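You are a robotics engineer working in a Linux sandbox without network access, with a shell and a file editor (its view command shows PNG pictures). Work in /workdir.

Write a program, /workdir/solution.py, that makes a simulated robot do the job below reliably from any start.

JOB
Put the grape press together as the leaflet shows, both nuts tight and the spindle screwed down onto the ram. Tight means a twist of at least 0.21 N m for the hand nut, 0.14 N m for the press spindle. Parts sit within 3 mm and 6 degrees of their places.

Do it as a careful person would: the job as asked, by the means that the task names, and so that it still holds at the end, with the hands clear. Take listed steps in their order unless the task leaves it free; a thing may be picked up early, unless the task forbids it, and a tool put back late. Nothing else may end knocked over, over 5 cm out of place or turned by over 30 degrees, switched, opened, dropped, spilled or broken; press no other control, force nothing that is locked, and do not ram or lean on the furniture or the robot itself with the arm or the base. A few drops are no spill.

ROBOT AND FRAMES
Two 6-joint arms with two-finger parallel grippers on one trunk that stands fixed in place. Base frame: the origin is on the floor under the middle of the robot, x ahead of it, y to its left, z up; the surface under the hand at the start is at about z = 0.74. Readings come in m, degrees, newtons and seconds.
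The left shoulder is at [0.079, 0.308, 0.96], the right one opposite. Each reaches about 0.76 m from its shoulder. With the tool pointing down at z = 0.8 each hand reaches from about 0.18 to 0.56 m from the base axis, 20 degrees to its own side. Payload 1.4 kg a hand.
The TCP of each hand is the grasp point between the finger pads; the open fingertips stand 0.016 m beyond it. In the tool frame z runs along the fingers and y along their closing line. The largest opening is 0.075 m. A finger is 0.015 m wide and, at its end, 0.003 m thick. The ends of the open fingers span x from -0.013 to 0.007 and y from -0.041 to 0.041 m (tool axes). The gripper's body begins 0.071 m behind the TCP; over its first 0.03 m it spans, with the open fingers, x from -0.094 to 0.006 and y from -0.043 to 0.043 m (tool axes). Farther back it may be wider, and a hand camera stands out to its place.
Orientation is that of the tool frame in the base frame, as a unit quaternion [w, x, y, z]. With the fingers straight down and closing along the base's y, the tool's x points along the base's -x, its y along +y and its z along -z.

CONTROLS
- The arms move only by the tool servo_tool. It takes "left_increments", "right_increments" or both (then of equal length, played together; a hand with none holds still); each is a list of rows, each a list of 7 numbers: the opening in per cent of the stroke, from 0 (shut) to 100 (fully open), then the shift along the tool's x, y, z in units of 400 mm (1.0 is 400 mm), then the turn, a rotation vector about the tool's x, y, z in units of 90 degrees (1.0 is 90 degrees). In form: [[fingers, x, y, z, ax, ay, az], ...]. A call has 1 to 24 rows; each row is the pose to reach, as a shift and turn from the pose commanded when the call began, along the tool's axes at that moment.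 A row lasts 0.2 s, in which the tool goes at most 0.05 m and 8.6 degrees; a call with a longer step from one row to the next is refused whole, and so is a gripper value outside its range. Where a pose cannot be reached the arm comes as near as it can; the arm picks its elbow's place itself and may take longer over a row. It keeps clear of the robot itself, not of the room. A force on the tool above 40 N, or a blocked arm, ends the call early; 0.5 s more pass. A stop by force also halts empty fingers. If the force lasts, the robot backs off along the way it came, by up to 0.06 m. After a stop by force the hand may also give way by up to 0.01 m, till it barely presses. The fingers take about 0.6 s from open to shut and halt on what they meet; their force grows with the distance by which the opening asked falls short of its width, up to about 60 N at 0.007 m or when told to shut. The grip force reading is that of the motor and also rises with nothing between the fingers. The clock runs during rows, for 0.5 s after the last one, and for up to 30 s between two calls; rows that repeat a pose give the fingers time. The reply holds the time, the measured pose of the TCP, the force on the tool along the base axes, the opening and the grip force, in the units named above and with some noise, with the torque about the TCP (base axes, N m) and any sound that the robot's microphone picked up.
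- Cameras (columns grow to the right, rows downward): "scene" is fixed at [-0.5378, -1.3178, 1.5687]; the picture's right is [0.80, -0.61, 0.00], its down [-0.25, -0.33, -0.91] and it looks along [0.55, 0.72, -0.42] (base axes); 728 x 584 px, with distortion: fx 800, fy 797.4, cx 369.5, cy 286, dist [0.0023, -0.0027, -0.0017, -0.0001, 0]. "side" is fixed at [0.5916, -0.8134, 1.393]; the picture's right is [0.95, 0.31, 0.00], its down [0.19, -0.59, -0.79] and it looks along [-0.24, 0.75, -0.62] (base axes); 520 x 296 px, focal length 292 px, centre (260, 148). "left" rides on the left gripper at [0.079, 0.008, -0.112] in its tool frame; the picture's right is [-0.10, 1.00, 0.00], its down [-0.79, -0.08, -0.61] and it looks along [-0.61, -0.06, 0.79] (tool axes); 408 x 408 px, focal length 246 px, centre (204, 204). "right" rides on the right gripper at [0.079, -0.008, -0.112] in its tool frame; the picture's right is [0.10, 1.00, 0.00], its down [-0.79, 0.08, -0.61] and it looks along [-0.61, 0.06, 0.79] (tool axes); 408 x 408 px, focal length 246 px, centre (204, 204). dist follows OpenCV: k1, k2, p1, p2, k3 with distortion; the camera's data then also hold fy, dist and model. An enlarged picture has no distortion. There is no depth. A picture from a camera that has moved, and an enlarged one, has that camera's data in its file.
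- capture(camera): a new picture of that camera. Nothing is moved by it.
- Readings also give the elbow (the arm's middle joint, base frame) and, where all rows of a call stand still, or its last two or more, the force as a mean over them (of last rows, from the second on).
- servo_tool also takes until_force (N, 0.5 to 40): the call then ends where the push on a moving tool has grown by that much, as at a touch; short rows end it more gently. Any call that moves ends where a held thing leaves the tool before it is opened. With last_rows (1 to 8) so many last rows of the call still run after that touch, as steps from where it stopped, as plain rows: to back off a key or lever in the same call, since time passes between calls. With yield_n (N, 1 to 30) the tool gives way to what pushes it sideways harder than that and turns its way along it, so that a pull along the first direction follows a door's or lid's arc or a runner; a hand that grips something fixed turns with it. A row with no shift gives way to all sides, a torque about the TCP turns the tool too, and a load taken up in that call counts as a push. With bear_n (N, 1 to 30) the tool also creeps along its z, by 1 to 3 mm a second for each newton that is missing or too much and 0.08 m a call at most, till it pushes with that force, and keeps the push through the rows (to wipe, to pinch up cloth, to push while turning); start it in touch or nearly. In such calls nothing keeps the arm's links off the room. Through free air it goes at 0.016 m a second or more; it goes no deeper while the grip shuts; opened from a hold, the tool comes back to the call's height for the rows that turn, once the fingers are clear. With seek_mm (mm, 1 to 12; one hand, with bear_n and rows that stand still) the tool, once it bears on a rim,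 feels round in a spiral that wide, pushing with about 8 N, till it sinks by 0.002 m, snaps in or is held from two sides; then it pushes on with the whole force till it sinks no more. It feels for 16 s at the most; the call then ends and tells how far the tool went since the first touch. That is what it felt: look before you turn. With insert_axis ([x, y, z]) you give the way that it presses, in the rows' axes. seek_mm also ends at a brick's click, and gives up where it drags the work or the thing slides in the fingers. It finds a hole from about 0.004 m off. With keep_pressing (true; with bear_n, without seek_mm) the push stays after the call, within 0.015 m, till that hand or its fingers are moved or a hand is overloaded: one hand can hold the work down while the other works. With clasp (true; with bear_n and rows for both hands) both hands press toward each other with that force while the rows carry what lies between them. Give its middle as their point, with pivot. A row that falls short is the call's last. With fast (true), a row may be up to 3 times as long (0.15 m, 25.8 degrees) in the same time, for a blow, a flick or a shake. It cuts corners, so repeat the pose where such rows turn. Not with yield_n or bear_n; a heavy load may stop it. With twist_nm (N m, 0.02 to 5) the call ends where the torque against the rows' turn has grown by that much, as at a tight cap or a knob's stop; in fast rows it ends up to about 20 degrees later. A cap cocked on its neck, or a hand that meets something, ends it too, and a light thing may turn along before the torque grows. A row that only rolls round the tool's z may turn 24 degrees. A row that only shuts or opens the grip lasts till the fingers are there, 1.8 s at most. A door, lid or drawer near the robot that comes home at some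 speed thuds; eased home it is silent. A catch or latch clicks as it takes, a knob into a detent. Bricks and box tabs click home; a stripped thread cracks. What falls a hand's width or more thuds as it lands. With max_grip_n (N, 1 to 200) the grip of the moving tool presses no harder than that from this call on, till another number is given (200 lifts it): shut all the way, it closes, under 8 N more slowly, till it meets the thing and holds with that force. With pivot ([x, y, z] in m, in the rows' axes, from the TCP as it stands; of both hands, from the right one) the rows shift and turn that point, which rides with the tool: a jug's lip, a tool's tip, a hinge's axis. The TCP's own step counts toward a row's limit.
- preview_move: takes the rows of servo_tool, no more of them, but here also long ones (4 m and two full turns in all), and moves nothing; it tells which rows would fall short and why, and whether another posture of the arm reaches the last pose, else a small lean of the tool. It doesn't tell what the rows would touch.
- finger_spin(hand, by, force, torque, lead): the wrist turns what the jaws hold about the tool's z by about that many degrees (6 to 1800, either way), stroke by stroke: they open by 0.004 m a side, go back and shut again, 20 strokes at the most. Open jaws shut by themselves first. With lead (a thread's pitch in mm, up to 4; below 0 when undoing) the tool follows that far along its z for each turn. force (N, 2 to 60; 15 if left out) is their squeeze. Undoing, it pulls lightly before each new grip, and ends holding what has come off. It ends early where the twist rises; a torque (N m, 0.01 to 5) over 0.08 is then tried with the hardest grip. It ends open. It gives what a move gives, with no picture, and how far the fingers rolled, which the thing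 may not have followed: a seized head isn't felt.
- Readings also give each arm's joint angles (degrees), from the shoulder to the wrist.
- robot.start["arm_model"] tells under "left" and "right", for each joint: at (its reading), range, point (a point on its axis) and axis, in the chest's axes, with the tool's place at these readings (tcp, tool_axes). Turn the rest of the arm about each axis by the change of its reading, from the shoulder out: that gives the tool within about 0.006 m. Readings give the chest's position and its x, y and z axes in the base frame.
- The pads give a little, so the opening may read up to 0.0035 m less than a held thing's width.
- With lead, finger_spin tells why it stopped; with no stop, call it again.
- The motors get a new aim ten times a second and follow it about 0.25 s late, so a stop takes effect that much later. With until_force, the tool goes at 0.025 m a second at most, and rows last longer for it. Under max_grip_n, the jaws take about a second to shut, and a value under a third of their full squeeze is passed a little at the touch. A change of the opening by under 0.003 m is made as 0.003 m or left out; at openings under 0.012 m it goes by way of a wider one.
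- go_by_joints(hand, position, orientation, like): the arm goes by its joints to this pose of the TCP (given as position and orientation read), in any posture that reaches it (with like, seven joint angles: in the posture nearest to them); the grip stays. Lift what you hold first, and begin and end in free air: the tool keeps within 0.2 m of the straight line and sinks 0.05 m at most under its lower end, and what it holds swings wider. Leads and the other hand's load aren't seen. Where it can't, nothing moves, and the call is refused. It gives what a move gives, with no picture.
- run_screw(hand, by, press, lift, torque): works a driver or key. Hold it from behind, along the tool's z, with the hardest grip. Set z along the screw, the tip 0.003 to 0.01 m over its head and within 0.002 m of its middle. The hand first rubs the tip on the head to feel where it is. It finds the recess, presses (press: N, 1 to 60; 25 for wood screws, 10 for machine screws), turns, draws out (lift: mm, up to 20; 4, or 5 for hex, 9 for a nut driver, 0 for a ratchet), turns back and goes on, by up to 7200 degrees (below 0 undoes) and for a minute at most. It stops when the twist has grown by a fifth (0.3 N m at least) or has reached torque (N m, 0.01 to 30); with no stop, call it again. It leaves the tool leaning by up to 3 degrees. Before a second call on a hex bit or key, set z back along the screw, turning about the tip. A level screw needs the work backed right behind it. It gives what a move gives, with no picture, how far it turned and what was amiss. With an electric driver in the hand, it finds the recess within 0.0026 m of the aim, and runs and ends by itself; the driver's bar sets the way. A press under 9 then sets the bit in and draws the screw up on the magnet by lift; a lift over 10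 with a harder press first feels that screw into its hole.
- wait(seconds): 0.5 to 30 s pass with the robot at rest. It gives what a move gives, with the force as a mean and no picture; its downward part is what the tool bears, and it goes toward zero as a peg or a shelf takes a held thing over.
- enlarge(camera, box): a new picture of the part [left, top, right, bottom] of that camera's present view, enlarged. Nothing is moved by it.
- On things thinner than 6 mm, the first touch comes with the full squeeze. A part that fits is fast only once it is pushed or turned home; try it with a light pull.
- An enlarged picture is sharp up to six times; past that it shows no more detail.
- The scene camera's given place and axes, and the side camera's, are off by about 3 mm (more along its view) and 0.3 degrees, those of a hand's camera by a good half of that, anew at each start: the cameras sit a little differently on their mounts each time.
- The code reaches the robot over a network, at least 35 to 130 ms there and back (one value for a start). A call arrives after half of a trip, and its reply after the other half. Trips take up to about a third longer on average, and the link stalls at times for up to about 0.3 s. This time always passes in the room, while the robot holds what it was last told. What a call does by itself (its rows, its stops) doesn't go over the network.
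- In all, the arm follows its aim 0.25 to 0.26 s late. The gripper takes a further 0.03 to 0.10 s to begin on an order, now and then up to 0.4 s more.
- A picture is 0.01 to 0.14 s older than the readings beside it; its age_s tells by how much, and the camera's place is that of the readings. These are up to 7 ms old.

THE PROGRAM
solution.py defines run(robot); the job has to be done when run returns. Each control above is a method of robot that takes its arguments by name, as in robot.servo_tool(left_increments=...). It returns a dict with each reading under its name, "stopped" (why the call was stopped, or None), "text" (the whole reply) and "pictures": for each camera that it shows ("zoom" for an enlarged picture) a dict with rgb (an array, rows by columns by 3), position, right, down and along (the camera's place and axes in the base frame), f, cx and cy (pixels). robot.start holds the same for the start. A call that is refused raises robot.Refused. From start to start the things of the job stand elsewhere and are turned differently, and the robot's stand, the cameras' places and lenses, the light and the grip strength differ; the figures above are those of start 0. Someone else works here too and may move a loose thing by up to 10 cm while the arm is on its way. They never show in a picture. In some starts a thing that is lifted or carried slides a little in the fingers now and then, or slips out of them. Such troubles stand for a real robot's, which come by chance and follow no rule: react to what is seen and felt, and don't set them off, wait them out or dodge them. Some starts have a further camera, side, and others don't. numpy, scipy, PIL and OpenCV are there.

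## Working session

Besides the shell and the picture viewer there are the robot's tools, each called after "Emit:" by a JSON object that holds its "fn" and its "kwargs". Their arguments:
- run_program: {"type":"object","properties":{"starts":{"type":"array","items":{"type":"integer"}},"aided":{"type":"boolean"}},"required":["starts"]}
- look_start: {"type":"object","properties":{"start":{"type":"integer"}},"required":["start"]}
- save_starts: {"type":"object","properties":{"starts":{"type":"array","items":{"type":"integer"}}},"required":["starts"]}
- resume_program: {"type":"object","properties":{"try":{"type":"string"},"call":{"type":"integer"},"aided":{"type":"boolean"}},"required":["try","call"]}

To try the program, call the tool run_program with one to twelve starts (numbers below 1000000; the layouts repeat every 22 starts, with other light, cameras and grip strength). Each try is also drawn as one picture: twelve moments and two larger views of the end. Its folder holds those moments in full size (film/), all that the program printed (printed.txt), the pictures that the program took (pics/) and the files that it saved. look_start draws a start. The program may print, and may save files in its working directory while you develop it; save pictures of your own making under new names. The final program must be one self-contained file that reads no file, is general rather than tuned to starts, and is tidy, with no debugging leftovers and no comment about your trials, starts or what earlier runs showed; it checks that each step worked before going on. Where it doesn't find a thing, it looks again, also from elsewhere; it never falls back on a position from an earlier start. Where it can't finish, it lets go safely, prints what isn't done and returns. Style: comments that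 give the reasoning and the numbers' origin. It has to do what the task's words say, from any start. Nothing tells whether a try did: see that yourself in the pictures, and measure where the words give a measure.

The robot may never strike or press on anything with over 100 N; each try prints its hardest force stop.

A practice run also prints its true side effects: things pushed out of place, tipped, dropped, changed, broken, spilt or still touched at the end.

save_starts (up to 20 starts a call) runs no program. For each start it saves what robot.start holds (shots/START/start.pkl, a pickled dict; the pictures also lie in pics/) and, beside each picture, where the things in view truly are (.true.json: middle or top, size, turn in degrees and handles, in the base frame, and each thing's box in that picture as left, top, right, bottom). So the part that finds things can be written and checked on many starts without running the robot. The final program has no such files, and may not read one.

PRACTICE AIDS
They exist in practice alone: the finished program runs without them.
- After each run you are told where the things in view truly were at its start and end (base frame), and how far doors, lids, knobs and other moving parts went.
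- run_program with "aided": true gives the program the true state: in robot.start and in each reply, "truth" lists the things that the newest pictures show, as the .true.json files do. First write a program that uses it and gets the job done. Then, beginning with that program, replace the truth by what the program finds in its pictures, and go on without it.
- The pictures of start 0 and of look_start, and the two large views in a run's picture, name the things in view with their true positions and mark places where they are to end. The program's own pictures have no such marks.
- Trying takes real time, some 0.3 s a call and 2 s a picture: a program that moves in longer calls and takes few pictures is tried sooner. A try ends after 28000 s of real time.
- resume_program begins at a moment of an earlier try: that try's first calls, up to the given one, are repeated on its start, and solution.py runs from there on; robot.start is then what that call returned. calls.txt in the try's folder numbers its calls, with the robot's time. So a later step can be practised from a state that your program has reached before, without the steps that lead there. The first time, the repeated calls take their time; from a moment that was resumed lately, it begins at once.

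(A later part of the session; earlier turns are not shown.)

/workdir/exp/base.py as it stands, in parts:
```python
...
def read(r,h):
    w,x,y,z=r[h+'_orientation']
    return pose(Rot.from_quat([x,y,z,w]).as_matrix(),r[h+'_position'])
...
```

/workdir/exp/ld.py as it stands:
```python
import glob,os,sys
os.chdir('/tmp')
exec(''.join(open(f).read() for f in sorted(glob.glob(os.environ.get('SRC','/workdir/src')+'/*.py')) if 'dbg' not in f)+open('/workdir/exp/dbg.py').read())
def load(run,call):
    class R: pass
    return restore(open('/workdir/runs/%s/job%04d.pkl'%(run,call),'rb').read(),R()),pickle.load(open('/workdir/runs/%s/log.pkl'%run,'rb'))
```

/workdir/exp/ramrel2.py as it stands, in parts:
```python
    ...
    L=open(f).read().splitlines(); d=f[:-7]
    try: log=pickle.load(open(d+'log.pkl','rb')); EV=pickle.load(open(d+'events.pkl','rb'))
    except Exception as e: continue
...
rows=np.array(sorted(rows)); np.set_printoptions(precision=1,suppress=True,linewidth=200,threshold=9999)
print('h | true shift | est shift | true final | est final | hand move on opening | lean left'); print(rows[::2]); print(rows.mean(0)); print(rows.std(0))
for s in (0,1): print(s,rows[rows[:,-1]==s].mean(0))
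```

```bash
cd /workdir && export OMP_NUM_THREADS=1 OPENBLAS_NUM_THREADS=1 && sed -n 150,200p exp/dbg.py | cut -c1-260; cat exp/fin.py; python3 - <<'E'
exec(open('/workdir/exp/ld.py').read())
EV=pickle.load(open('/workdir/runs/041_start95/events.pkl','rb')); print(type(EV),len(EV)); print([ (type(e), list(e)[:10]) for e in EV[:3]])
E
```

```text
event(World,'bed',lambda s,t,p:dict(thing=_th(t),place=_code(p)))
event(World,'grasp',lambda s,h,t,g:dict(side=h.arm.side,thing=_th(t),grip=g.pose))
event(World,'release',lambda s,t,p:dict(thing=_th(t),place=_code(p)))
wrapm(Job,'__init__',None,lambda s,r,robot:G.update(job=s))
RESUME=None
def _resumed(robot):
    G['call']=RESUME[0]; job=restore(zlib.decompress(base64.b64decode(RESUME[1])),robot); G['job']=job
    if len(RESUME)>2: return RESUME[2](job)
    print(job.assemble()); job.persist(job.clear_hands,tries=3)
_run0=run
def _run(robot): return _resumed(robot) if RESUME else _run0(robot)
def run(robot):
    robot=Spy(robot); t0=time.time(); c0=time.process_time()
    try: _run(robot)
    except BaseException: say(traceback.format_exc()); print(traceback.format_exc()[-120:])
    finally:
        flush_pic(); pickle.dump(robot.log,open('log.pkl','wb')); pickle.dump((robot.start,EV),open('events.pkl','wb')); import resource; print('%d MB'%(resource.getrusage(0).ru_maxrss/1024),'calls',G['call'],'real %.0f cpu %.0f sim %.0f'%(time.time()-t0,time.

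_follow=Arm.follow
def _fol(s,path,*a,**k):
    r=_follow(s,path,*a,**k)
    if G.get('clutched'): say('   twist',G['clutched'],r,(s.torque*100).round(),v6(gap(s.tool(path[-1]),s.read)))
    return r
Arm.follow=_fol
wrapm(Arm,'fingers',lambda s,w,**k:G.update(clutched=0))
wrapm(Worker,'clutch',None,lambda s,r,t,f:G.update(clutched=round(f)))
_pf0=World.propose_fallen
def _pf1(s,view,camera,thing):
    t0=time.time(); r=_pf0(s,view,camera,thing); t=[t for t in G['truth'] if NAMES.get(t['name']) is thing.kind]
    say('  fallen',thing.kind.name,'%.0fs'%(time.time()-t0),*[(*np.round(centre(thing.kind,p)/MM).astype(int).tolist(),round(math.acos(min(1,p[2,2]))/DEG)) for p in r[:3]],'true',*[(*np.round(np.array(x['centre'])/MM).astype(int).tolist(),x['tilt']) for x in t
World.propose_fallen=_pf1
# fin.py RUN... : final true offsets (mm) in the pan frame; the pan's pose is refined from the nuts within the rounding of the truth
import sys,pickle,numpy as np
rng=np.random.default_rng(0)
def judge(things):
    g=lambda n:[t for t in things if t['name']==n]
    pan=g('press pan')[0]; nuts=[t for t in g('hand nut') if abs(t['centre'][2]-.897)<.002]
    N=200000; a=np.radians(pan['yaw']+rng.uniform(-.5,.5,N)); ex=np.c_[np.cos(a),np.sin(a)]; ey=np.c_[-np.sin(a),np.cos(a)]
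    o=np.array(pan['centre'][:2])*1000+rng.uniform(-.5,.5,(N,2))+14*ey; w=np.ones(N)
    for n in nuts:
        c=np.array(n['centre'][:2])*1000; s=np.sign((c-o[0])@ex[0]); d=np.abs(o+s*100*ex-c); w*=np.exp(-(np.maximum(d-.5,0)**2).sum(1)/2/.15**2)
    w/=w.sum(); o=w@o; a=w@a; R=np.array([[np.cos(a),-np.sin(a)],[np.sin(a),np.cos(a)]]); out={}
    for t in things:
        p=R.T@(np.array(t['centre'][:2])*1000-o); y=(t['yaw']-np.degrees(a)+90)%180-90; n=t['name']
        if n=='brass staple': out['st%+d'%np.sign(p[1])]=np.r_[p-[0,76.5*np.sign(p[1])],y,t['centre'][2]*1000-828]
        if n=='basket half': out['h%+d'%np.sign(p[0])]=np.r_[p-[32.4*np.sign(p[0]),0],y,t['centre'][2]*1000-795]
        if n=='strainer dish': out['dish']=np.r_[p,0,t['centre'][2]*1000-761]
        if n=='press ram': out['ram']=np.r_[p,0,t['centre'][2]*1000-806]
        if n=='crossbar': out['bar']=np.r_[p,y,t['centre'][2]*1000-877]
        if n=='press spindle': out['spin']=np.r_[p,0,t['centre'][2]*1000-897]
        if n=='spacer tube': out['tu%+d'%np.sign(p[0])]=np.r_[p-[100*np.sign(p[0]),0],0,t['centre'][2]*1000-809]
        if n=='hand nut': out['nu%+d'%np.sign(p[0])]=np.r_[p-[100*np.sign(p[0]),0],0,t['centre'][2]*1000-897]
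    return out
if __name__=='__main__':
  ALL={}
  for run in sys.argv[1:]:
    try: st,ev=pickle.load(open('/workdir/runs/%s/events.pkl'%run,'rb'))
    except Exception: continue
    last={}
    for e in ev:
        names={}
        for t in e['truth']: names.setdefault(t['name'],[]).append(t)
        for n,ts in names.items():
            if len(ts)>=len(last.get(n,[])): last[n]=ts
    things=[t for ts in last.values() for t in ts]
    if not any(t['name']=='press spindle' and abs(t['centre'][2]-.897)<.003 for t in things): continue
    o=judge(things)
    for k,v in o.items(): ALL.setdefault(k,[]).append(v)
    print(run,' '.join('%s %.1f%s'%(k,np.hypot(*v[:2]),'!' if np.hypot(*v[:2])>2.7 else '') for k,v in sorted(o.items()) if k[:2] in('di','h+','h-','st','ra')))
  for k,v in sorted(ALL.items()): v=np.array(v); print(k,len(v),'mean',np.median(v,0).round(2),'std',v.std(0).round(2))
<class 'tuple'> 2
[(<class 'dict'>, ['stopped', 'text', 'time_s', 'left_position', 'left_orientation', 'left_ft_force', 'left_ft_torque', 'left_opening', 'left_grasp_force', 'left_joint angles']), (<class 'list'>, [{'name': 'look', 'call': 4, 'arms': [(array([-0.4, -0. ,  1.7,  1.4, -0. ,  0. ]), array([[-0.9,  0.4,  0. ,  0.3],
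       [ 0.4,  0.9,  0. ,  0.2],
       [-0. ,  0. , -1. ,  1. ],
       [ 0. ,  0. ,  0. ,  1. ]]), 0.0101), (array([-1.1, -0.3,  1.8,  1.4,  0. , -0. ]), array([[-0.5,  0.9,  0.1,  0.2],
       [ 0.9,  0.5, -0.2, -0.5],
       [-0.2, -0. , -1. ,  1. ],
       [ 0. ,  0. ,  0. ,  1. ]]), 0.0751)], 'side': 'left', 'pics': [(0, {'position': array([0.2, 0.2, 1.1]), 'right': array([0.5, 0.9, 0. ]), 'down': array([ 0.7, -0.4,  0.6]), 'along': array([ 0.5, -0.3, -0.8]), 'f': 246.2, 'cx': 204.0, 'cy': 204.0, 'age_s': 0.042}, None, 5)], 'truth': [{'name': 'press pan', 'centre': [0.341, 0.064, 0.825], 'size': [0.244, 0.208, 0.17], 'yaw': 9.0, 'tilt': 0, 'foot_top_z': [0.74, 0.91]}, {'name': 'strainer dish', 'centre': [0.274, 0.295, 0.748], 'size': [0.11, 0.11, 0.017], 'yaw': -171.0, 'tilt': 0, 'foot_top_z': [0.74, 0.757]}, {'name': 'basket half', 'centre': [0.46, 0.282, 0.782], 'size': [0.063, 0.17, 0.085], 'yaw': -112.0, 'tilt': 0, 'foot_top_z': [0.74, 0.825]}, {'name': 'basket half', 'centre': [0.274, 0.531, 0.782], 'size': [0.063, 0.17, 0.085], 'yaw': -91.0, 'tilt': 0, 'foot_top_z': [0.74, 0.825]}, {'name': 'brass staple', 'centre': [0.537, -0.021, 0.759], 'size': [0.032, 0.012, 0.038], 'yaw': 38.0, 'tilt': 0, 'foot_top_z': [0.74, 0.778]}, {'name': 'spacer tube', 'centre': [0.255, 0.416, 0.812], 'size': [0.019, 0.019, 0.113], 'yaw': -97.0, 'tilt': 0, 'foot_top_z': [0.756, 0.869]}, {'name': 'brass staple', 'centre': [0.409, -0.343, 0.759], 'size': [0.032, 0.012, 0.038], 'yaw': 150.0, 'tilt': 0, 'foot_top_z': [0.74, 0.778]}, {'name': 'spacer tube', 'centre': [0.324, 0.407, 0.812], 'size': [0.019, 0.019, 0.113], 'yaw': -97.0, 'tilt': 0, 'foot_top_z': [0.756, 0.869]}, {'name': 'press ram', 'centre': [0.387, -0.181, 0.79], 'size': [0.098, 0.098, 0.1], 'yaw': 106.0, 'tilt': 0, 'foot_top_z':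 [0.74, 0.84]}, {'name': 'crossbar', 'centre': [0.251, -0.251, 0.751], 'size': [0.236, 0.03, 0.022], 'yaw': -71.0, 'tilt': 0, 'foot_top_z': [0.74, 0.762]}, {'name': 'hand nut', 'centre': [0.352, -0.391, 0.749], 'size': [0.032, 0.032, 0.018], 'yaw': 44.0, 'tilt': 0, 'foot_top_z': [0.74, 0.758]}, {'name': 'hand nut', 'centre': [0.395, -0.464, 0.749], 'size': [0.032, 0.032, 0.018], 'yaw': 103.0, 'tilt': 0, 'foot_top_z': [0.74, 0.758]}, {'name': 'press spindle', 'centre': [0.56, -0.283, 0.757], 'size': [0.05, 0.05, 0.082], 'yaw': -130.0, 'tilt': 73, 'foot_top_z': [0.718, 0.796]}, {'name': 'spacer holder', 'centre': [0.289, 0.412, 0.765], 'size': [0.06, 0.14, 0.051], 'yaw': -97.0, 'tilt': 0, 'foot_top_z': [0.74, 0.791]}]}, {'name': 'search', 'call': 5, 'arms': [(array([-0.4, -0. ,  1.7,  1.4, -0. ,  0. ]), array([[-0.9,  0.4,  0. ,  0.3],
       [ 0.4,  0.9,  0. ,  0.2],
       [-0. ,  0. , -1. ,  1. ],
       [ 0. ,  0. ,  0. ,  1. ]]), 0.0101), (array([-1.1, -0.3,  1.8,  1.4,  0. , -0. ]), array([[-0.5,  0.9,  0.1,  0.2],
       [ 0.9,  0.5, -0.2, -0.5],
       [-0.2, -0. , -1. ,  1. ],
       [ 0. ,  0. ,  0. ,  1. ]]), 0.0751)], 'side': 'left', 'pics': [(1, {'position': array([0.2, 0.2, 1.1]), 'right': array([0.5, 0.9, 0. ]), 'down': array([ 0.7, -0.4,  0.6]), 'along': array([ 0.5, -0.3, -0.8]), 'f': 246.2, 'cx': 204.0, 'cy': 204.0, 'age_s': 0.042}, None, 6), (2, {'position': array([0.2, 0.2, 1.1]), 'right': array([0.5, 0.9, 0. ]), 'down': array([ 0.7, -0.4,  0.6]), 'along': array([ 0.5, -0.3, -0.8]), 'f': 523.1, 'cx': 301.8, 'cy': 276.2, 'age_s': 0.041}, [62, 74, 254, 266], 7), (3, {'position': array([0.2, 0.2, 1.1]), 'right': array([0.5, 0.9, 0. ]), 'down': array([ 0.7, -0.4,  0.6]), 'along': array([ 0.5, -0.3, -0.8]), 'f': 1079.9, 'cx': 680.0, 'cy': 447.5, 'age_s': 0.028},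 [49, 102, 142, 195], 8), (4, {'position': array([0.2, 0.2, 1.1]), 'right': array([0.5, 0.9, 0. ]), 'down': array([ 0.7, -0.4,  0.6]), 'along': array([ 0.5, -0.3, -0.8]), 'f': 938.6, 'cx': -228.8, 'cy': 347.0, 'age_s': 0.039}, [264, 113, 371, 220], 9), (5, {'position': array([0.2, 0.2, 1.1]), 'right': array([0.5, 0.9, 0. ]), 'down': array([ 0.7, -0.4,  0.6]), 'along': array([ 0.5, -0.3, -0.8]), 'f': 1477.0, 'cx': 888.0, 'cy': -120.0, 'age_s': 0.047}, [56, 224, 124, 292], 10), (6, {'position': array([0.2, 0.2, 1.1]), 'right': array([0.5, 0.9, 0. ]), 'down': array([ 0.7, -0.4,  0.6]), 'along': array([ 0.5, -0.3, -0.8]), 'f': 1115.9, 'cx': 924.8, 'cy': 131.5, 'age_s': 0.019}, [0, 175, 90, 265], 11), (7, {'position': array([0.2, 0.2, 1.1]), 'right': array([0.5, 0.9, 0. ]), 'down': array([ 0.7, -0.4,  0.6]), 'along': array([ 0.5, -0.3, -0.8]), 'f': 947.5, 'cx': -30.8, 'cy': 785.2, 'age_s': 0.022}, [212, 0, 318, 106], 12), (8, {'position': array([0.2, 0.2, 1.1]), 'right': array([0.5, 0.9, 0. ]), 'down': array([ 0.7, -0.4,  0.6]), 'along': array([ 0.5, -0.3, -0.8]), 'f': 1477.0, 'cx': 1224.0, 'cy': -216.0, 'age_s': 0.03}, [0, 240, 68, 308], 13), (9, {'position': array([0.2, 0.2, 1.1]), 'right': array([0.5, 0.9, 0. ]), 'down': array([ 0.7, -0.4,  0.6]), 'along': array([ 0.5, -0.3, -0.8]), 'f': 1477.0, 'cx': 1116.0, 'cy': -258.0, 'age_s': 0.04}, [18, 247, 86, 315], 14)], 'truth': [{'name': 'press pan', 'centre': [0.341, 0.064, 0.825], 'size': [0.244, 0.208, 0.17], 'yaw': 9.0, 'tilt': 0, 'foot_top_z': [0.74, 0.91]}, {'name': 'strainer dish', 'centre': [0.274, 0.295, 0.748], 'size': [0.11, 0.11, 0.017], 'yaw': -171.0, 'tilt': 0, 'foot_top_z': [0.74, 0.757]}, {'name': 'basket half', 'centre': [0.46, 0.282, 0.782], 'size': [0.063, 0.17, 0.085], 'yaw': -112.0, 'tilt': 0, 'foot_top_z':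 [0.74, 0.825]}, {'name': 'basket half', 'centre': [0.274, 0.531, 0.782], 'size': [0.063, 0.17, 0.085], 'yaw': -91.0, 'tilt': 0, 'foot_top_z': [0.74, 0.825]}, {'name': 'brass staple', 'centre': [0.537, -0.021, 0.759], 'size': [0.032, 0.012, 0.038], 'yaw': 38.0, 'tilt': 0, 'foot_top_z': [0.74, 0.778]}, {'name': 'spacer tube', 'centre': [0.255, 0.416, 0.812], 'size': [0.019, 0.019, 0.113], 'yaw': -97.0, 'tilt': 0, 'foot_top_z': [0.756, 0.869]}, {'name': 'brass staple', 'centre': [0.409, -0.343, 0.759], 'size': [0.032, 0.012, 0.038], 'yaw': 150.0, 'tilt': 0, 'foot_top_z': [0.74, 0.778]}, {'name': 'spacer tube', 'centre': [0.324, 0.407, 0.812], 'size': [0.019, 0.019, 0.113], 'yaw': -97.0, 'tilt': 0, 'foot_top_z': [0.756, 0.869]}, {'name': 'press ram', 'centre': [0.387, -0.181, 0.79], 'size': [0.098, 0.098, 0.1], 'yaw': 106.0, 'tilt': 0, 'foot_top_z': [0.74, 0.84]}, {'name': 'crossbar', 'centre': [0.251, -0.251, 0.751], 'size': [0.236, 0.03, 0.022], 'yaw': -71.0, 'tilt': 0, 'foot_top_z': [0.74, 0.762]}, {'name': 'hand nut', 'centre': [0.352, -0.391, 0.749], 'size': [0.032, 0.032, 0.018], 'yaw': 44.0, 'tilt': 0, 'foot_top_z': [0.74, 0.758]}, {'name': 'hand nut', 'centre': [0.395, -0.464, 0.749], 'size': [0.032, 0.032, 0.018], 'yaw': 103.0, 'tilt': 0, 'foot_top_z': [0.74, 0.758]}, {'name': 'press spindle', 'centre': [0.56, -0.283, 0.757], 'size': [0.05, 0.05, 0.082], 'yaw': -130.0, 'tilt': 73, 'foot_top_z': [0.718, 0.796]}, {'name': 'spacer holder', 'centre': [0.289, 0.412, 0.765], 'size': [0.06, 0.14, 0.051], 'yaw': -97.0, 'tilt': 0, 'foot_top_z': [0.74, 0.791]}]}, {'name': 'look', 'call': 15, 'arms': [(array([-0.2,  0.7,  0.6,  1.4,  0. , -0. ]), array([[-0.9,  0.2,  0.4,  0.5],
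       [ 0.2,  1. , -0.1,  0.2],
       [-0.4, -0. , -0.9,  1. ],
       [ 0. ,  0. ,  0. ,  1. ]]), 0.0101), (array([-1.1, -0.3,  1.8,  1.4,  0. , -0. ]), array([[-0.5,  0.9,  0.1,  0.2],
       [ 0.9,  0.5, -0.2, -0.5],
       [-0.2, -0. , -1. ,  1. ],
       [ 0. ,  0. ,  0. ,  1. ]]), 0.0751)], 'side': 'left', 'pics': [(10, {'position': array([0.4, 0.2, 1.1]), 'right': array([0.3, 1. , 0. ]), 'down': array([ 0.4, -0.2,  0.9]), 'along': array([ 0.8, -0.3, -0.5]), 'f': 246.2, 'cx': 204.0, 'cy': 204.0, 'age_s': 0.024}, None, 16)], 'truth': [{'name': 'press pan', 'centre': [0.341, 0.064, 0.825], 'size': [0.244, 0.208, 0.17], 'yaw': 9.0, 'tilt': 0, 'foot_top_z': [0.74, 0.91]}, {'name': 'strainer dish', 'centre': [0.274, 0.295, 0.748], 'size': [0.11, 0.11, 0.017], 'yaw': -171.0, 'tilt': 0, 'foot_top_z': [0.74, 0.757]}, {'name': 'basket half', 'centre': [0.46, 0.282, 0.782], 'size': [0.063, 0.17, 0.085], 'yaw': -112.0, 'tilt': 0, 'foot_top_z': [0.74, 0.825]}, {'name': 'basket half', 'centre': [0.274, 0.531, 0.782], 'size': [0.063, 0.17, 0.085], 'yaw': -91.0, 'tilt': 0, 'foot_top_z': [0.74, 0.825]}, {'name': 'brass staple', 'centre': [0.537, -0.021, 0.759], 'size': [0.032, 0.012, 0.038], 'yaw': 38.0, 'tilt': 0, 'foot_top_z': [0.74, 0.778]}, {'name': 'spacer tube', 'centre': [0.255, 0.416, 0.812], 'size': [0.019, 0.019, 0.113], 'yaw': -97.0, 'tilt': 0, 'foot_top_z': [0.756, 0.869]}, {'name': 'brass staple', 'centre': [0.409, -0.343, 0.759], 'size': [0.032, 0.012, 0.038], 'yaw': 150.0, 'tilt': 0, 'foot_top_z': [0.74, 0.778]}, {'name': 'spacer tube', 'centre': [0.324, 0.407, 0.812], 'size': [0.019, 0.019, 0.113], 'yaw': -97.0, 'tilt': 0, 'foot_top_z': [0.756, 0.869]}, {'name': 'press ram', 'centre': [0.387, -0.181, 0.79], 'size': [0.098, 0.098, 0.1], 'yaw': 106.0, 'tilt': 0, 'foot_top_z':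 [0.74, 0.84]}, {'name': 'crossbar', 'centre': [0.251, -0.251, 0.751], 'size': [0.236, 0.03, 0.022], 'yaw': -71.0, 'tilt': 0, 'foot_top_z': [0.74, 0.762]}, {'name': 'hand nut', 'centre': [0.352, -0.391, 0.749], 'size': [0.032, 0.032, 0.018], 'yaw': 44.0, 'tilt': 0, 'foot_top_z': [0.74, 0.758]}, {'name': 'hand nut', 'centre': [0.395, -0.464, 0.749], 'size': [0.032, 0.032, 0.018], 'yaw': 103.0, 'tilt': 0, 'foot_top_z': [0.74, 0.758]}, {'name': 'press spindle', 'centre': [0.56, -0.283, 0.757], 'size': [0.05, 0.05, 0.082], 'yaw': -130.0, 'tilt': 73, 'foot_top_z': [0.718, 0.796]}, {'name': 'press leaflet', 'centre': [0.694, 0.103, 0.873], 'size': [0.42, 0.193, 0.265], 'yaw': -85.0, 'tilt': 0, 'foot_top_z': [0.74, 1.005]}, {'name': 'spacer holder', 'centre': [0.289, 0.412, 0.765], 'size': [0.06, 0.14, 0.051], 'yaw': -97.0, 'tilt': 0, 'foot_top_z': [0.74, 0.791]}]}, {'name': 'search', 'call': 16, 'arms': [(array([-0.2,  0.7,  0.6,  1.4,  0. , -0. ]), array([[-0.9,  0.2,  0.4,  0.5],
       [ 0.2,  1. , -0.1,  0.2],
       [-0.4, -0. , -0.9,  1. ],
       [ 0. ,  0. ,  0. ,  1. ]]), 0.0101), (array([-1.1, -0.3,  1.8,  1.4,  0. , -0. ]), array([[-0.5,  0.9,  0.1,  0.2],
       [ 0.9,  0.5, -0.2, -0.5],
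       [-0.2, -0. , -1. ,  1. ],
       [ 0. ,  0. ,  0. ,  1. ]]), 0.0751)], 'side': 'left', 'pics': [(11, {'position': array([0.4, 0.2, 1.1]), 'right': array([0.3, 1. , 0. ]), 'down': array([ 0.4, -0.2,  0.9]), 'along': array([ 0.8, -0.3, -0.5]), 'f': 246.2, 'cx': 204.0, 'cy': 204.0, 'age_s': 0.02}, None, 17), (12, {'position': array([0.4, 0.2, 1.1]), 'right': array([0.3, 1. , 0. ]), 'down': array([ 0.4, -0.2,  0.9]), 'along': array([ 0.8, -0.3, -0.5]), 'f': 1455.6, 'cx': 804.2, 'cy': 697.7, 'age_s': 0.045}, [68, 86, 137, 155], 18), (13, {'position': array([0.4, 0.2, 1.1]), 'right': array([0.3, 1. , 0. ]), 'down': array([ 0.4, -0.2,  0.9]), 'along': array([ 0.8, -0.3, -0.5]), 'f': 1414.6, 'cx': 1045.9, 'cy': 1017.1, 'age_s': 0.024}, [22, 27, 93, 98], 19)], 'truth': [{'name': 'press pan', 'centre': [0.341, 0.064, 0.825], 'size': [0.244, 0.208, 0.17], 'yaw': 9.0, 'tilt': 0, 'foot_top_z': [0.74, 0.91]}, {'name': 'strainer dish', 'centre': [0.274, 0.295, 0.748], 'size': [0.11, 0.11, 0.017], 'yaw': -171.0, 'tilt': 0, 'foot_top_z': [0.74, 0.757]}, {'name': 'basket half', 'centre': [0.46, 0.282, 0.782], 'size': [0.063, 0.17, 0.085], 'yaw': -112.0, 'tilt': 0, 'foot_top_z': [0.74, 0.825]}, {'name': 'basket half', 'centre': [0.274, 0.531, 0.782], 'size': [0.063, 0.17, 0.085], 'yaw': -91.0, 'tilt': 0, 'foot_top_z': [0.74, 0.825]}, {'name': 'brass staple', 'centre': [0.537, -0.021, 0.759], 'size': [0.032, 0.012, 0.038], 'yaw': 38.0, 'tilt': 0, 'foot_top_z': [0.74, 0.778]}, {'name': 'spacer tube', 'centre': [0.255, 0.416, 0.812], 'size': [0.019, 0.019, 0.113], 'yaw': -97.0, 'tilt': 0, 'foot_top_z': [0.756, 0.869]}, {'name': 'brass staple', 'centre': [0.409, -0.343, 0.759], 'size': [0.032, 0.012, 0.038], 'yaw': 150.0, 'tilt': 0, 'foot_top_z': [0.74, 0.778]}, {'name': 'spacer tube',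 'centre': [0.324, 0.407, 0.812], 'size': [0.019, 0.019, 0.113], 'yaw': -97.0, 'tilt': 0, 'foot_top_z': [0.756, 0.869]}, {'name': 'press ram', 'centre': [0.387, -0.181, 0.79], 'size': [0.098, 0.098, 0.1], 'yaw': 106.0, 'tilt': 0, 'foot_top_z': [0.74, 0.84]}, {'name': 'crossbar', 'centre': [0.251, -0.251, 0.751], 'size': [0.236, 0.03, 0.022], 'yaw': -71.0, 'tilt': 0, 'foot_top_z': [0.74, 0.762]}, {'name': 'hand nut', 'centre': [0.352, -0.391, 0.749], 'size': [0.032, 0.032, 0.018], 'yaw': 44.0, 'tilt': 0, 'foot_top_z': [0.74, 0.758]}, {'name': 'hand nut', 'centre': [0.395, -0.464, 0.749], 'size': [0.032, 0.032, 0.018], 'yaw': 103.0, 'tilt': 0, 'foot_top_z': [0.74, 0.758]}, {'name': 'press spindle', 'centre': [0.56, -0.283, 0.757], 'size': [0.05, 0.05, 0.082], 'yaw': -130.0, 'tilt': 73, 'foot_top_z': [0.718, 0.796]}, {'name': 'press leaflet', 'centre': [0.694, 0.103, 0.873], 'size': [0.42, 0.193, 0.265], 'yaw': -85.0, 'tilt': 0, 'foot_top_z': [0.74, 1.005]}, {'name': 'spacer holder', 'centre': [0.289, 0.412, 0.765], 'size': [0.06, 0.14, 0.051], 'yaw': -97.0, 'tilt': 0, 'foot_top_z': [0.74, 0.791]}]}, {'name': 'look', 'call': 20, 'arms': [(array([-1. ,  0. ,  1.6,  1.3,  0. , -0. ]), array([[-0.5,  0.8,  0.1,  0.2],
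< truncated lines 97-108 >
...re': [0.289, 0.412, 0.765], 'size': [0.06, 0.14, 0.051], 'yaw': -97.0, 'tilt': 0, 'foot_top_z': [0.74, 0.791]}]}, {'name': 'look', 'call': 25, 'arms': [(array([-0.8,  0.3,  1.3,  1.3,  0. , -0.1]), array([[-0.7,  0.7,  0.2,  0.3],
       [ 0.6,  0.7, -0.3,  0. ],
       [-0.4, -0. , -0.9,  1. ],
       [ 0. ,  0. ,  0. ,  1. ]]), 0.0101), (array([-1.1, -0.3,  1.8,  1.4,  0. , -0. ]), array([[-0.5,  0.9,  0.1,  0.2],
       [ 0.9,  0.5, -0.2, -0.5],
       [-0.2, -0. , -1. ,  1. ],
       [ 0. ,  0. ,  0. ,  1. ]]), 0.0751)], 'side': 'left', 'pics': [(18, {'position': array([0.2, 0.1, 1.1]), 'right': array([ 0.7,  0.7, -0. ]), 'down': array([ 0.4, -0.4,  0.9]), 'along': array([ 0.6, -0.6, -0.5]), 'f': 246.2, 'cx': 204.0, 'cy': 204.0, 'age_s': 0.036}, None, 26)], 'truth': [{'name': 'press pan', 'centre': [0.341, 0.064, 0.825], 'size': [0.244, 0.208, 0.17], 'yaw': 9.0, 'tilt': 0, 'foot_top_z': [0.74, 0.91]}, {'name': 'strainer dish', 'centre': [0.274, 0.295, 0.748], 'size': [0.11, 0.11, 0.017], 'yaw': -171.0, 'tilt': 0, 'foot_top_z': [0.74, 0.757]}, {'name': 'basket half', 'centre': [0.46, 0.282, 0.782], 'size': [0.063, 0.17, 0.085], 'yaw': -112.0, 'tilt': 0, 'foot_top_z': [0.74, 0.825]}, {'name': 'basket half', 'centre': [0.274, 0.531, 0.782], 'size': [0.063, 0.17, 0.085], 'yaw': -91.0, 'tilt': 0, 'foot_top_z': [0.74, 0.825]}, {'name': 'brass staple', 'centre': [0.537, -0.021, 0.759], 'size': [0.032, 0.012, 0.038], 'yaw': 38.0, 'tilt': 0, 'foot_top_z': [0.74, 0.778]}, {'name': 'spacer tube', 'centre': [0.255, 0.416, 0.812], 'size': [0.019, 0.019, 0.113], 'yaw': -97.0, 'tilt': 0, 'foot_top_z': [0.756, 0.869]}, {'name': 'brass staple', 'centre': [0.409, -0.343, 0.759], 'size': [0.032, 0.012, 0.038], 'yaw': 150.0, 'tilt': 0, 'foot_top_z': [0.74,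 0.778]}, {'name': 'spacer tube', 'centre': [0.324, 0.407, 0.812], 'size': [0.019, 0.019, 0.113], 'yaw': -97.0, 'tilt': 0, 'foot_top_z': [0.756, 0.869]}, {'name': 'press ram', 'centre': [0.387, -0.181, 0.79], 'size': [0.098, 0.098, 0.1], 'yaw': 106.0, 'tilt': 0, 'foot_top_z': [0.74, 0.84]}, {'name': 'crossbar', 'centre': [0.251, -0.251, 0.751], 'size': [0.236, 0.03, 0.022], 'yaw': -71.0, 'tilt': 0, 'foot_top_z': [0.74, 0.762]}, {'name': 'hand nut', 'centre': [0.352, -0.391, 0.749], 'size': [0.032, 0.032, 0.018], 'yaw': 44.0, 'tilt': 0, 'foot_top_z': [0.74, 0.758]}, {'name': 'hand nut', 'centre': [0.395, -0.464, 0.749], 'size': [0.032, 0.032, 0.018], 'yaw': 103.0, 'tilt': 0, 'foot_top_z': [0.74, 0.758]}, {'name': 'press spindle', 'centre': [0.56, -0.283, 0.757], 'size': [0.05, 0.05, 0.082], 'yaw': -130.0, 'tilt': 73, 'foot_top_z': [0.718, 0.796]}, {'name': 'press parts holder', 'centre': [0.495, -0.22, 0.76], 'size': [0.21, 0.055, 0.04], 'yaw': -90.0, 'tilt': 0, 'foot_top_z': [0.74, 0.78]}, {'name': 'press leaflet', 'centre': [0.694, 0.103, 0.873], 'size': [0.42, 0.193, 0.265], 'yaw': -85.0, 'tilt': 0, 'foot_top_z': [0.74, 1.005]}]}, {'name': 'search', 'call': 26, 'arms': [(array([-0.8,  0.3,  1.3,  1.3,  0. , -0.1]), array([[-0.7,  0.7,  0.2,  0.3],
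       [ 0.6,  0.7, -0.3,  0. ],
       [-0.4, -0. , -0.9,  1. ],
       [ 0. ,  0. ,  0. ,  1. ]]), 0.0101), (array([-1.1, -0.3,  1.8,  1.4,  0. , -0. ]), array([[-0.5,  0.9,  0.1,  0.2],
       [ 0.9,  0.5, -0.2, -0.5],
       [-0.2, -0. , -1. ,  1. ],
       [ 0. ,  0. ,  0. ,  1. ]]), 0.0751)], 'side': 'left', 'pics': [(19, {'position': array([0.2, 0.1, 1.1]), 'right': array([ 0.7,  0.7, -0. ]), 'down': array([ 0.4, -0.4,  0.9]), 'along': array([ 0.6, -0.6, -0.5]), 'f': 246.2, 'cx': 204.0, 'cy': 204.0, 'age_s': 0.029}, None, 27), (20, {'position': array([0.2, 0.1, 1.1]), 'right': array([ 0.7,  0.7, -0. ]), 'down': array([ 0.4, -0.4,  0.9]), 'along': array([ 0.6, -0.6, -0.5]), 'f': 1181.6, 'cx': 240.0, 'cy': 436.8, 'age_s': 0.039}, [154, 113, 239, 198], 28), (21, {'position': array([0.2, 0.1, 1.1]), 'right': array([ 0.7,  0.7, -0. ]), 'down': array([ 0.4, -0.4,  0.9]), 'along': array([ 0.6, -0.6, -0.5]), 'f': 1477.0, 'cx': 228.0, 'cy': 276.0, 'age_s': 0.031}, [166, 158, 234, 226], 29), (22, {'position': array([0.2, 0.1, 1.1]), 'right': array([ 0.7,  0.7, -0. ]), 'down': array([ 0.4, -0.4,  0.9]), 'along': array([ 0.6, -0.6, -0.5]), 'f': 1477.0, 'cx': 786.0, 'cy': 270.0, 'age_s': 0.047}, [73, 159, 141, 227], 30)], 'truth': [{'name': 'press pan', 'centre': [0.341, 0.064, 0.825], 'size': [0.244, 0.208, 0.17], 'yaw': 9.0, 'tilt': 0, 'foot_top_z': [0.74, 0.91]}, {'name': 'strainer dish', 'centre': [0.274, 0.295, 0.748], 'size': [0.11, 0.11, 0.017], 'yaw': -171.0, 'tilt': 0, 'foot_top_z': [0.74, 0.757]}, {'name': 'basket half', 'centre': [0.46, 0.282, 0.782], 'size': [0.063, 0.17, 0.085], 'yaw': -112.0, 'tilt': 0, 'foot_top_z': [0.74, 0.825]}, {'name': 'basket half', 'centre': [0.274, 0.531, 0.782], 'size': [0.063, 0.17, 0.085], 'yaw': -91.0, 'tilt': 0, 'foot_top_z': [0.74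, 0.825]}, {'name': 'brass staple', 'centre': [0.537, -0.021, 0.759], 'size': [0.032, 0.012, 0.038], 'yaw': 38.0, 'tilt': 0, 'foot_top_z': [0.74, 0.778]}, {'name': 'spacer tube', 'centre': [0.255, 0.416, 0.812], 'size': [0.019, 0.019, 0.113], 'yaw': -97.0, 'tilt': 0, 'foot_top_z': [0.756, 0.869]}, {'name': 'brass staple', 'centre': [0.409, -0.343, 0.759], 'size': [0.032, 0.012, 0.038], 'yaw': 150.0, 'tilt': 0, 'foot_top_z': [0.74, 0.778]}, {'name': 'spacer tube', 'centre': [0.324, 0.407, 0.812], 'size': [0.019, 0.019, 0.113], 'yaw': -97.0, 'tilt': 0, 'foot_top_z': [0.756, 0.869]}, {'name': 'press ram', 'centre': [0.387, -0.181, 0.79], 'size': [0.098, 0.098, 0.1], 'yaw': 106.0, 'tilt': 0, 'foot_top_z': [0.74, 0.84]}, {'name': 'crossbar', 'centre': [0.251, -0.251, 0.751], 'size': [0.236, 0.03, 0.022], 'yaw': -71.0, 'tilt': 0, 'foot_top_z': [0.74, 0.762]}, {'name': 'hand nut', 'centre': [0.352, -0.391, 0.749], 'size': [0.032, 0.032, 0.018], 'yaw': 44.0, 'tilt': 0, 'foot_top_z': [0.74, 0.758]}, {'name': 'hand nut', 'centre': [0.395, -0.464, 0.749], 'size': [0.032, 0.032, 0.018], 'yaw': 103.0, 'tilt': 0, 'foot_top_z': [0.74, 0.758]}, {'name': 'press spindle', 'centre': [0.56, -0.283, 0.757], 'size': [0.05, 0.05, 0.082], 'yaw': -130.0, 'tilt': 73, 'foot_top_z': [0.718, 0.796]}, {'name': 'press parts holder', 'centre': [0.495, -0.22, 0.76], 'size': [0.21, 0.055, 0.04], 'yaw': -90.0, 'tilt': 0, 'foot_top_z': [0.74, 0.78]}, {'name': 'press leaflet', 'centre': [0.694, 0.103, 0.873], 'size': [0.42, 0.193, 0.265], 'yaw': -85.0, 'tilt': 0, 'foot_top_z': [0.74, 1.005]}]}, {'name': 'look', 'call': 31, 'arms': [(array([-0.1,  0.3,  1.3,  1.3,  0. , -0.1]), array([[-0.9,  0.1,  0.4,  0.4],
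       [ 0.1,  1. , -0.1,  0.2],
       [-0.4, -0. , -0.9,  1. ],
       [ 0. ,  0. ,  0. ,  1. ]]), 0.0101), (array([-1.1, -0.3,  1.8,  1.4,  0. , -0. ]), array([[-0.5,  0.9,  0.1,  0.2],
       [ 0.9,  0.5, -0.2, -0.5],
       [-0.2, -0. , -1. ,  1. ],
       [ 0. ,  0. ,  0. ,  1. ]]), 0.0751)], 'side': 'left', 'pics': [(23, {'position': array([0.3, 0.3, 1.1]), 'right': array([0.2, 1. , 0. ]), 'down': array([ 0.5, -0.1,  0.9]), 'along': array([ 0.8, -0.1, -0.5]), 'f': 246.2, 'cx': 204.0, 'cy': 204.0, 'age_s': 0.041}, None, 32)], 'truth': [{'name': 'press pan', 'centre': [0.341, 0.064, 0.825], 'size': [0.244, 0.208, 0.17], 'yaw': 9.0, 'tilt': 0, 'foot_top_z': [0.74, 0.91]}, {'name': 'strainer dish', 'centre': [0.274, 0.295, 0.748], 'size': [0.11, 0.11, 0.017], 'yaw': -171.0, 'tilt': 0, 'foot_top_z': [0.74, 0.757]}, {'name': 'basket half', 'centre': [0.46, 0.282, 0.782], 'size': [0.063, 0.17, 0.085], 'yaw': -112.0, 'tilt': 0, 'foot_top_z': [0.74, 0.825]}, {'name': 'basket half', 'centre': [0.274, 0.531, 0.782], 'size': [0.063, 0.17, 0.085], 'yaw': -91.0, 'tilt': 0, 'foot_top_z': [0.74, 0.825]}, {'name': 'brass staple', 'centre': [0.537, -0.021, 0.759], 'size': [0.032, 0.012, 0.038], 'yaw': 38.0, 'tilt': 0, 'foot_top_z': [0.74, 0.778]}, {'name': 'spacer tube', 'centre': [0.255, 0.416, 0.812], 'size': [0.019, 0.019, 0.113], 'yaw': -97.0, 'tilt': 0, 'foot_top_z': [0.756, 0.869]}, {'name': 'brass staple', 'centre': [0.409, -0.343, 0.759], 'size': [0.032, 0.012, 0.038], 'yaw': 150.0, 'tilt': 0, 'foot_top_z': [0.74, 0.778]}, {'name': 'spacer tube', 'centre': [0.324, 0.407, 0.812], 'size': [0.019, 0.019, 0.113], 'yaw': -97.0, 'tilt': 0, 'foot_top_z': [0.756, 0.869]}, {'name': 'press ram', 'centre': [0.387, -0.181, 0.79], 'size': [0.098, 0.098, 0.1], 'yaw': 106.0, 'tilt': 0, 'foot_top_z':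 [0.74, 0.84]}, {'name': 'crossbar', 'centre': [0.251, -0.251, 0.751], 'size': [0.236, 0.03, 0.022], 'yaw': -71.0, 'tilt': 0, 'foot_top_z': [0.74, 0.762]}, {'name': 'hand nut', 'centre': [0.352, -0.391, 0.749], 'size': [0.032, 0.032, 0.018], 'yaw': 44.0, 'tilt': 0, 'foot_top_z': [0.74, 0.758]}, {'name': 'hand nut', 'centre': [0.395, -0.464, 0.749], 'size': [0.032, 0.032, 0.018], 'yaw': 103.0, 'tilt': 0, 'foot_top_z': [0.74, 0.758]}, {'name': 'press spindle', 'centre': [0.56, -0.283, 0.757], 'size': [0.05, 0.05, 0.082], 'yaw': -130.0, 'tilt': 73, 'foot_top_z': [0.718, 0.796]}, {'name': 'press leaflet', 'centre': [0.694, 0.103, 0.873], 'size': [0.42, 0.193, 0.265], 'yaw': -85.0, 'tilt': 0, 'foot_top_z': [0.74, 1.005]}, {'name': 'spacer holder', 'centre': [0.289, 0.412, 0.765], 'size': [0.06, 0.14, 0.051], 'yaw': -97.0, 'tilt': 0, 'foot_top_z': [0.74, 0.791]}]}, {'name': 'search', 'call': 32, 'arms': [(array([-0.1,  0.3,  1.3,  1.3,  0. , -0.1]), array([[-0.9,  0.1,  0.4,  0.4],
       [ 0.1,  1. , -0.1,  0.2],
       [-0.4, -0. , -0.9,  1. ],
       [ 0. ,  0. ,  0. ,  1. ]]), 0.0101), (array([-1.1, -0.3,  1.8,  1.4,  0. , -0. ]), array([[-0.5,  0.9,  0.1,  0.2],
       [ 0.9,  0.5, -0.2, -0.5],
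       [-0.2, -0. , -1. ,  1. ],
       [ 0. ,  0. ,  0. ,  1. ]]), 0.0751)], 'side': 'left', 'pics': [(24, {'position': array([0.3, 0.3, 1.1]), 'right': array([0.2, 1. , 0. ]), 'down': array([ 0.5, -0.1,  0.9]), 'along': array([ 0.8, -0.1, -0.5]), 'f': 246.2, 'cx': 204.0, 'cy': 204.0, 'age_s': 0.04}, None, 33)], 'truth': [{'name': 'press pan', 'centre': [0.341, 0.064, 0.825], 'size': [0.244, 0.208, 0.17], 'yaw': 9.0, 'tilt': 0, 'foot_top_z': [0.74, 0.91]}, {'name': 'strainer dish', 'centre': [0.274, 0.295, 0.748], 'size': [0.11, 0.11, 0.017], 'yaw': -171.0, 'tilt': 0, 'foot_top_z': [0.74, 0.757]}, {'name': 'basket half', 'centre': [0.46, 0.282, 0.782], 'size': [0.063, 0.17, 0.085], 'yaw': -112.0, 'tilt': 0, 'foot_top_z': [0.74, 0.825]}, {'name': 'basket half', 'centre': [0.274, 0.531, 0.782], 'size': [0.063, 0.17, 0.085], 'yaw': -91.0, 'tilt': 0, 'foot_top_z': [0.74, 0.825]}, {'name': 'brass staple', 'centre': [0.537, -0.021, 0.759], 'size': [0.032, 0.012, 0.038], 'yaw': 38.0, 'tilt': 0, 'foot_top_z': [0.74, 0.778]}, {'name': 'spacer tube', 'centre': [0.255, 0.416, 0.812], 'size': [0.019, 0.019, 0.113], 'yaw': -97.0, 'tilt': 0, 'foot_top_z': [0.756, 0.869]}, {'name': 'brass staple', 'centre': [0.409, -0.343, 0.759], 'size': [0.032, 0.012, 0.038], 'yaw': 150.0, 'tilt': 0, 'foot_top_z': [0.74, 0.778]}, {'name': 'spacer tube', 'centre': [0.324, 0.407, 0.812], 'size': [0.019, 0.019, 0.113], 'yaw': -97.0, 'tilt': 0, 'foot_top_z': [0.756, 0.869]}, {'name': 'press ram', 'centre': [0.387, -0.181, 0.79], 'size': [0.098, 0.098, 0.1], 'yaw': 106.0, 'tilt': 0, 'foot_top_z': [0.74, 0.84]}, {'name': 'crossbar', 'centre': [0.251, -0.251, 0.751], 'size': [0.236, 0.03, 0.022], 'yaw': -71.0, 'tilt': 0, 'foot_top_z': [0.74, 0.762]}, {'name': 'hand nut', 'centre': [0.352, -0.391, 0.749], 'size':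 [0.032, 0.032, 0.018], 'yaw': 44.0, 'tilt': 0, 'foot_top_z': [0.74, 0.758]}, {'name': 'hand nut', 'centre': [0.395, -0.464, 0.749], 'size': [0.032, 0.032, 0.018], 'yaw': 103.0, 'tilt': 0, 'foot_top_z': [0.74, 0.758]}, {'name': 'press spindle', 'centre': [0.56, -0.283, 0.757], 'size': [0.05, 0.05, 0.082], 'yaw': -130.0, 'tilt': 73, 'foot_top_z': [0.718, 0.796]}, {'name': 'press leaflet', 'centre': [0.694, 0.103, 0.873], 'size': [0.42, 0.193, 0.265], 'yaw': -85.0, 'tilt': 0, 'foot_top_z': [0.74, 1.005]}, {'name': 'spacer holder', 'centre': [0.289, 0.412, 0.765], 'size': [0.06, 0.14, 0.051], 'yaw': -97.0, 'tilt': 0, 'foot_top_z': [0.74, 0.791]}]}])]
```

```bash
cd /workdir && export OMP_NUM_THREADS=1 OPENBLAS_NUM_THREADS=1 && sed -i "s#'events.pkl','rb'))#'events.pkl','rb'))[1]#; s#print(rows\[::2\])#print(rows[::4])#" exp/ramrel2.py && python3 exp/ramrel2.py 2>&1 | tail -26 | cut -c1-150
```

```text
h | true shift | est shift | true final | est final | hand move on opening | lean left
[[-0.5  1.4  0.7  0.7  0.6  0.5  1.3  0.4  1.7  0.5 -0.1  0.3 29.8  1. ]
 [-0.1  2.  -0.3  0.9 -0.4  2.1  0.1  1.5  0.3 -0.1  0.2 -0.2 25.   0. ]
 [ 0.1 -1.1 -0.2  0.1 -0.  -0.6 -0.   0.4  0.1 -1.6  0.7 -0.5  0.6  1. ]
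 [ 0.2 -3.8 -1.8 -3.5 -2.1 -0.9  0.8 -0.7  0.5  1.9  2.7  3.  -1.7  1. ]
 [ 0.3 -0.2 -1.1 -0.8 -1.1 -1.1 -0.1 -1.1 -0.1  0.3 -0.4  0.1 10.9  1. ]
 [ 0.5  1.8 -1.6  2.  -1.3  1.3 -0.4  0.5 -0.3 -0.2 -0.6  1.2 -2.2  1. ]
 [ 0.6  1.   0.2 -0.9  0.5 -0.6  2.2 -1.5  1.7  0.2  0.4  1.7 10.2  1. ]
 [ 0.7  0.3 -0.1  0.2 -0.3  1.6 -0.2  0.6 -1.   2.8 -0.1  0.9 36.3  0. ]
 [ 0.8  0.6  1.3 -0.8  0.8 -0.2  0.7 -1.6  1.1  4.2  1.   6.  29.2  1. ]
 [ 1.1  0.9  0.2 -0.1 -0.3  1.   0.1  0.1 -0.1  0.2  0.5 -0.1  2.9  0. ]
 [ 1.2 -0.1 -0.3 -0.3  0.3  1.5 -1.1  0.4 -0.7  2.5 -0.   1.7 29.9  1. ]
 [ 1.3 -0.5  1.3 -0.7  1.8 -0.4  2.2 -0.3  2.3  1.7  0.2  3.8 21.7  0. ]
 [ 1.4  3.3 -1.   2.2 -0.6  3.4 -0.4  3.  -0.6 -0.1 -0.5 -0.1  1.2  1. ]
 [ 1.5  2.9 -2.   2.4 -2.4  1.6 -0.6  1.5 -1.   0.1 -0.6 -1.1 -2.2  1. ]
 [ 1.7  1.6  1.3  0.8  1.   0.3  1.3  0.2  1.   0.4 -0.1 -0.2 27.5  0. ]
 [ 2.  -0.1 -0.9 -0.5 -1.   0.5 -1.1 -0.3 -1.5  2.4  1.   4.8 24.7  0. ]
 [ 2.1  1.9  0.3  1.6  1.3  2.9 -0.3  2.2  0.6  2.7  0.5  2.8  9.9  1. ]
 [ 2.3  1.4  0.9  0.3  1.   1.9  1.   0.5  0.9 -0.3  0.7 -0.3 22.3  0. ]]
[ 1.   0.3 -0.  -0.  -0.1  0.5  0.3  0.2  0.2  0.8  0.3  1.1 19.   0.6]
[ 0.8  1.8  1.3  1.4  1.3  1.5  1.2  1.1  1.   1.4  0.8  2.  14.3  0.5]
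0 [ 1.4  0.5 -0.1 -0.  -0.2  0.6  0.2 -0.1  0.1  0.7  0.3  1.  20.9  0. ]
1 [ 0.8  0.2  0.1  0.  -0.   0.5  0.3  0.3  0.2  0.9  0.3  1.2 17.6  1. ]
```

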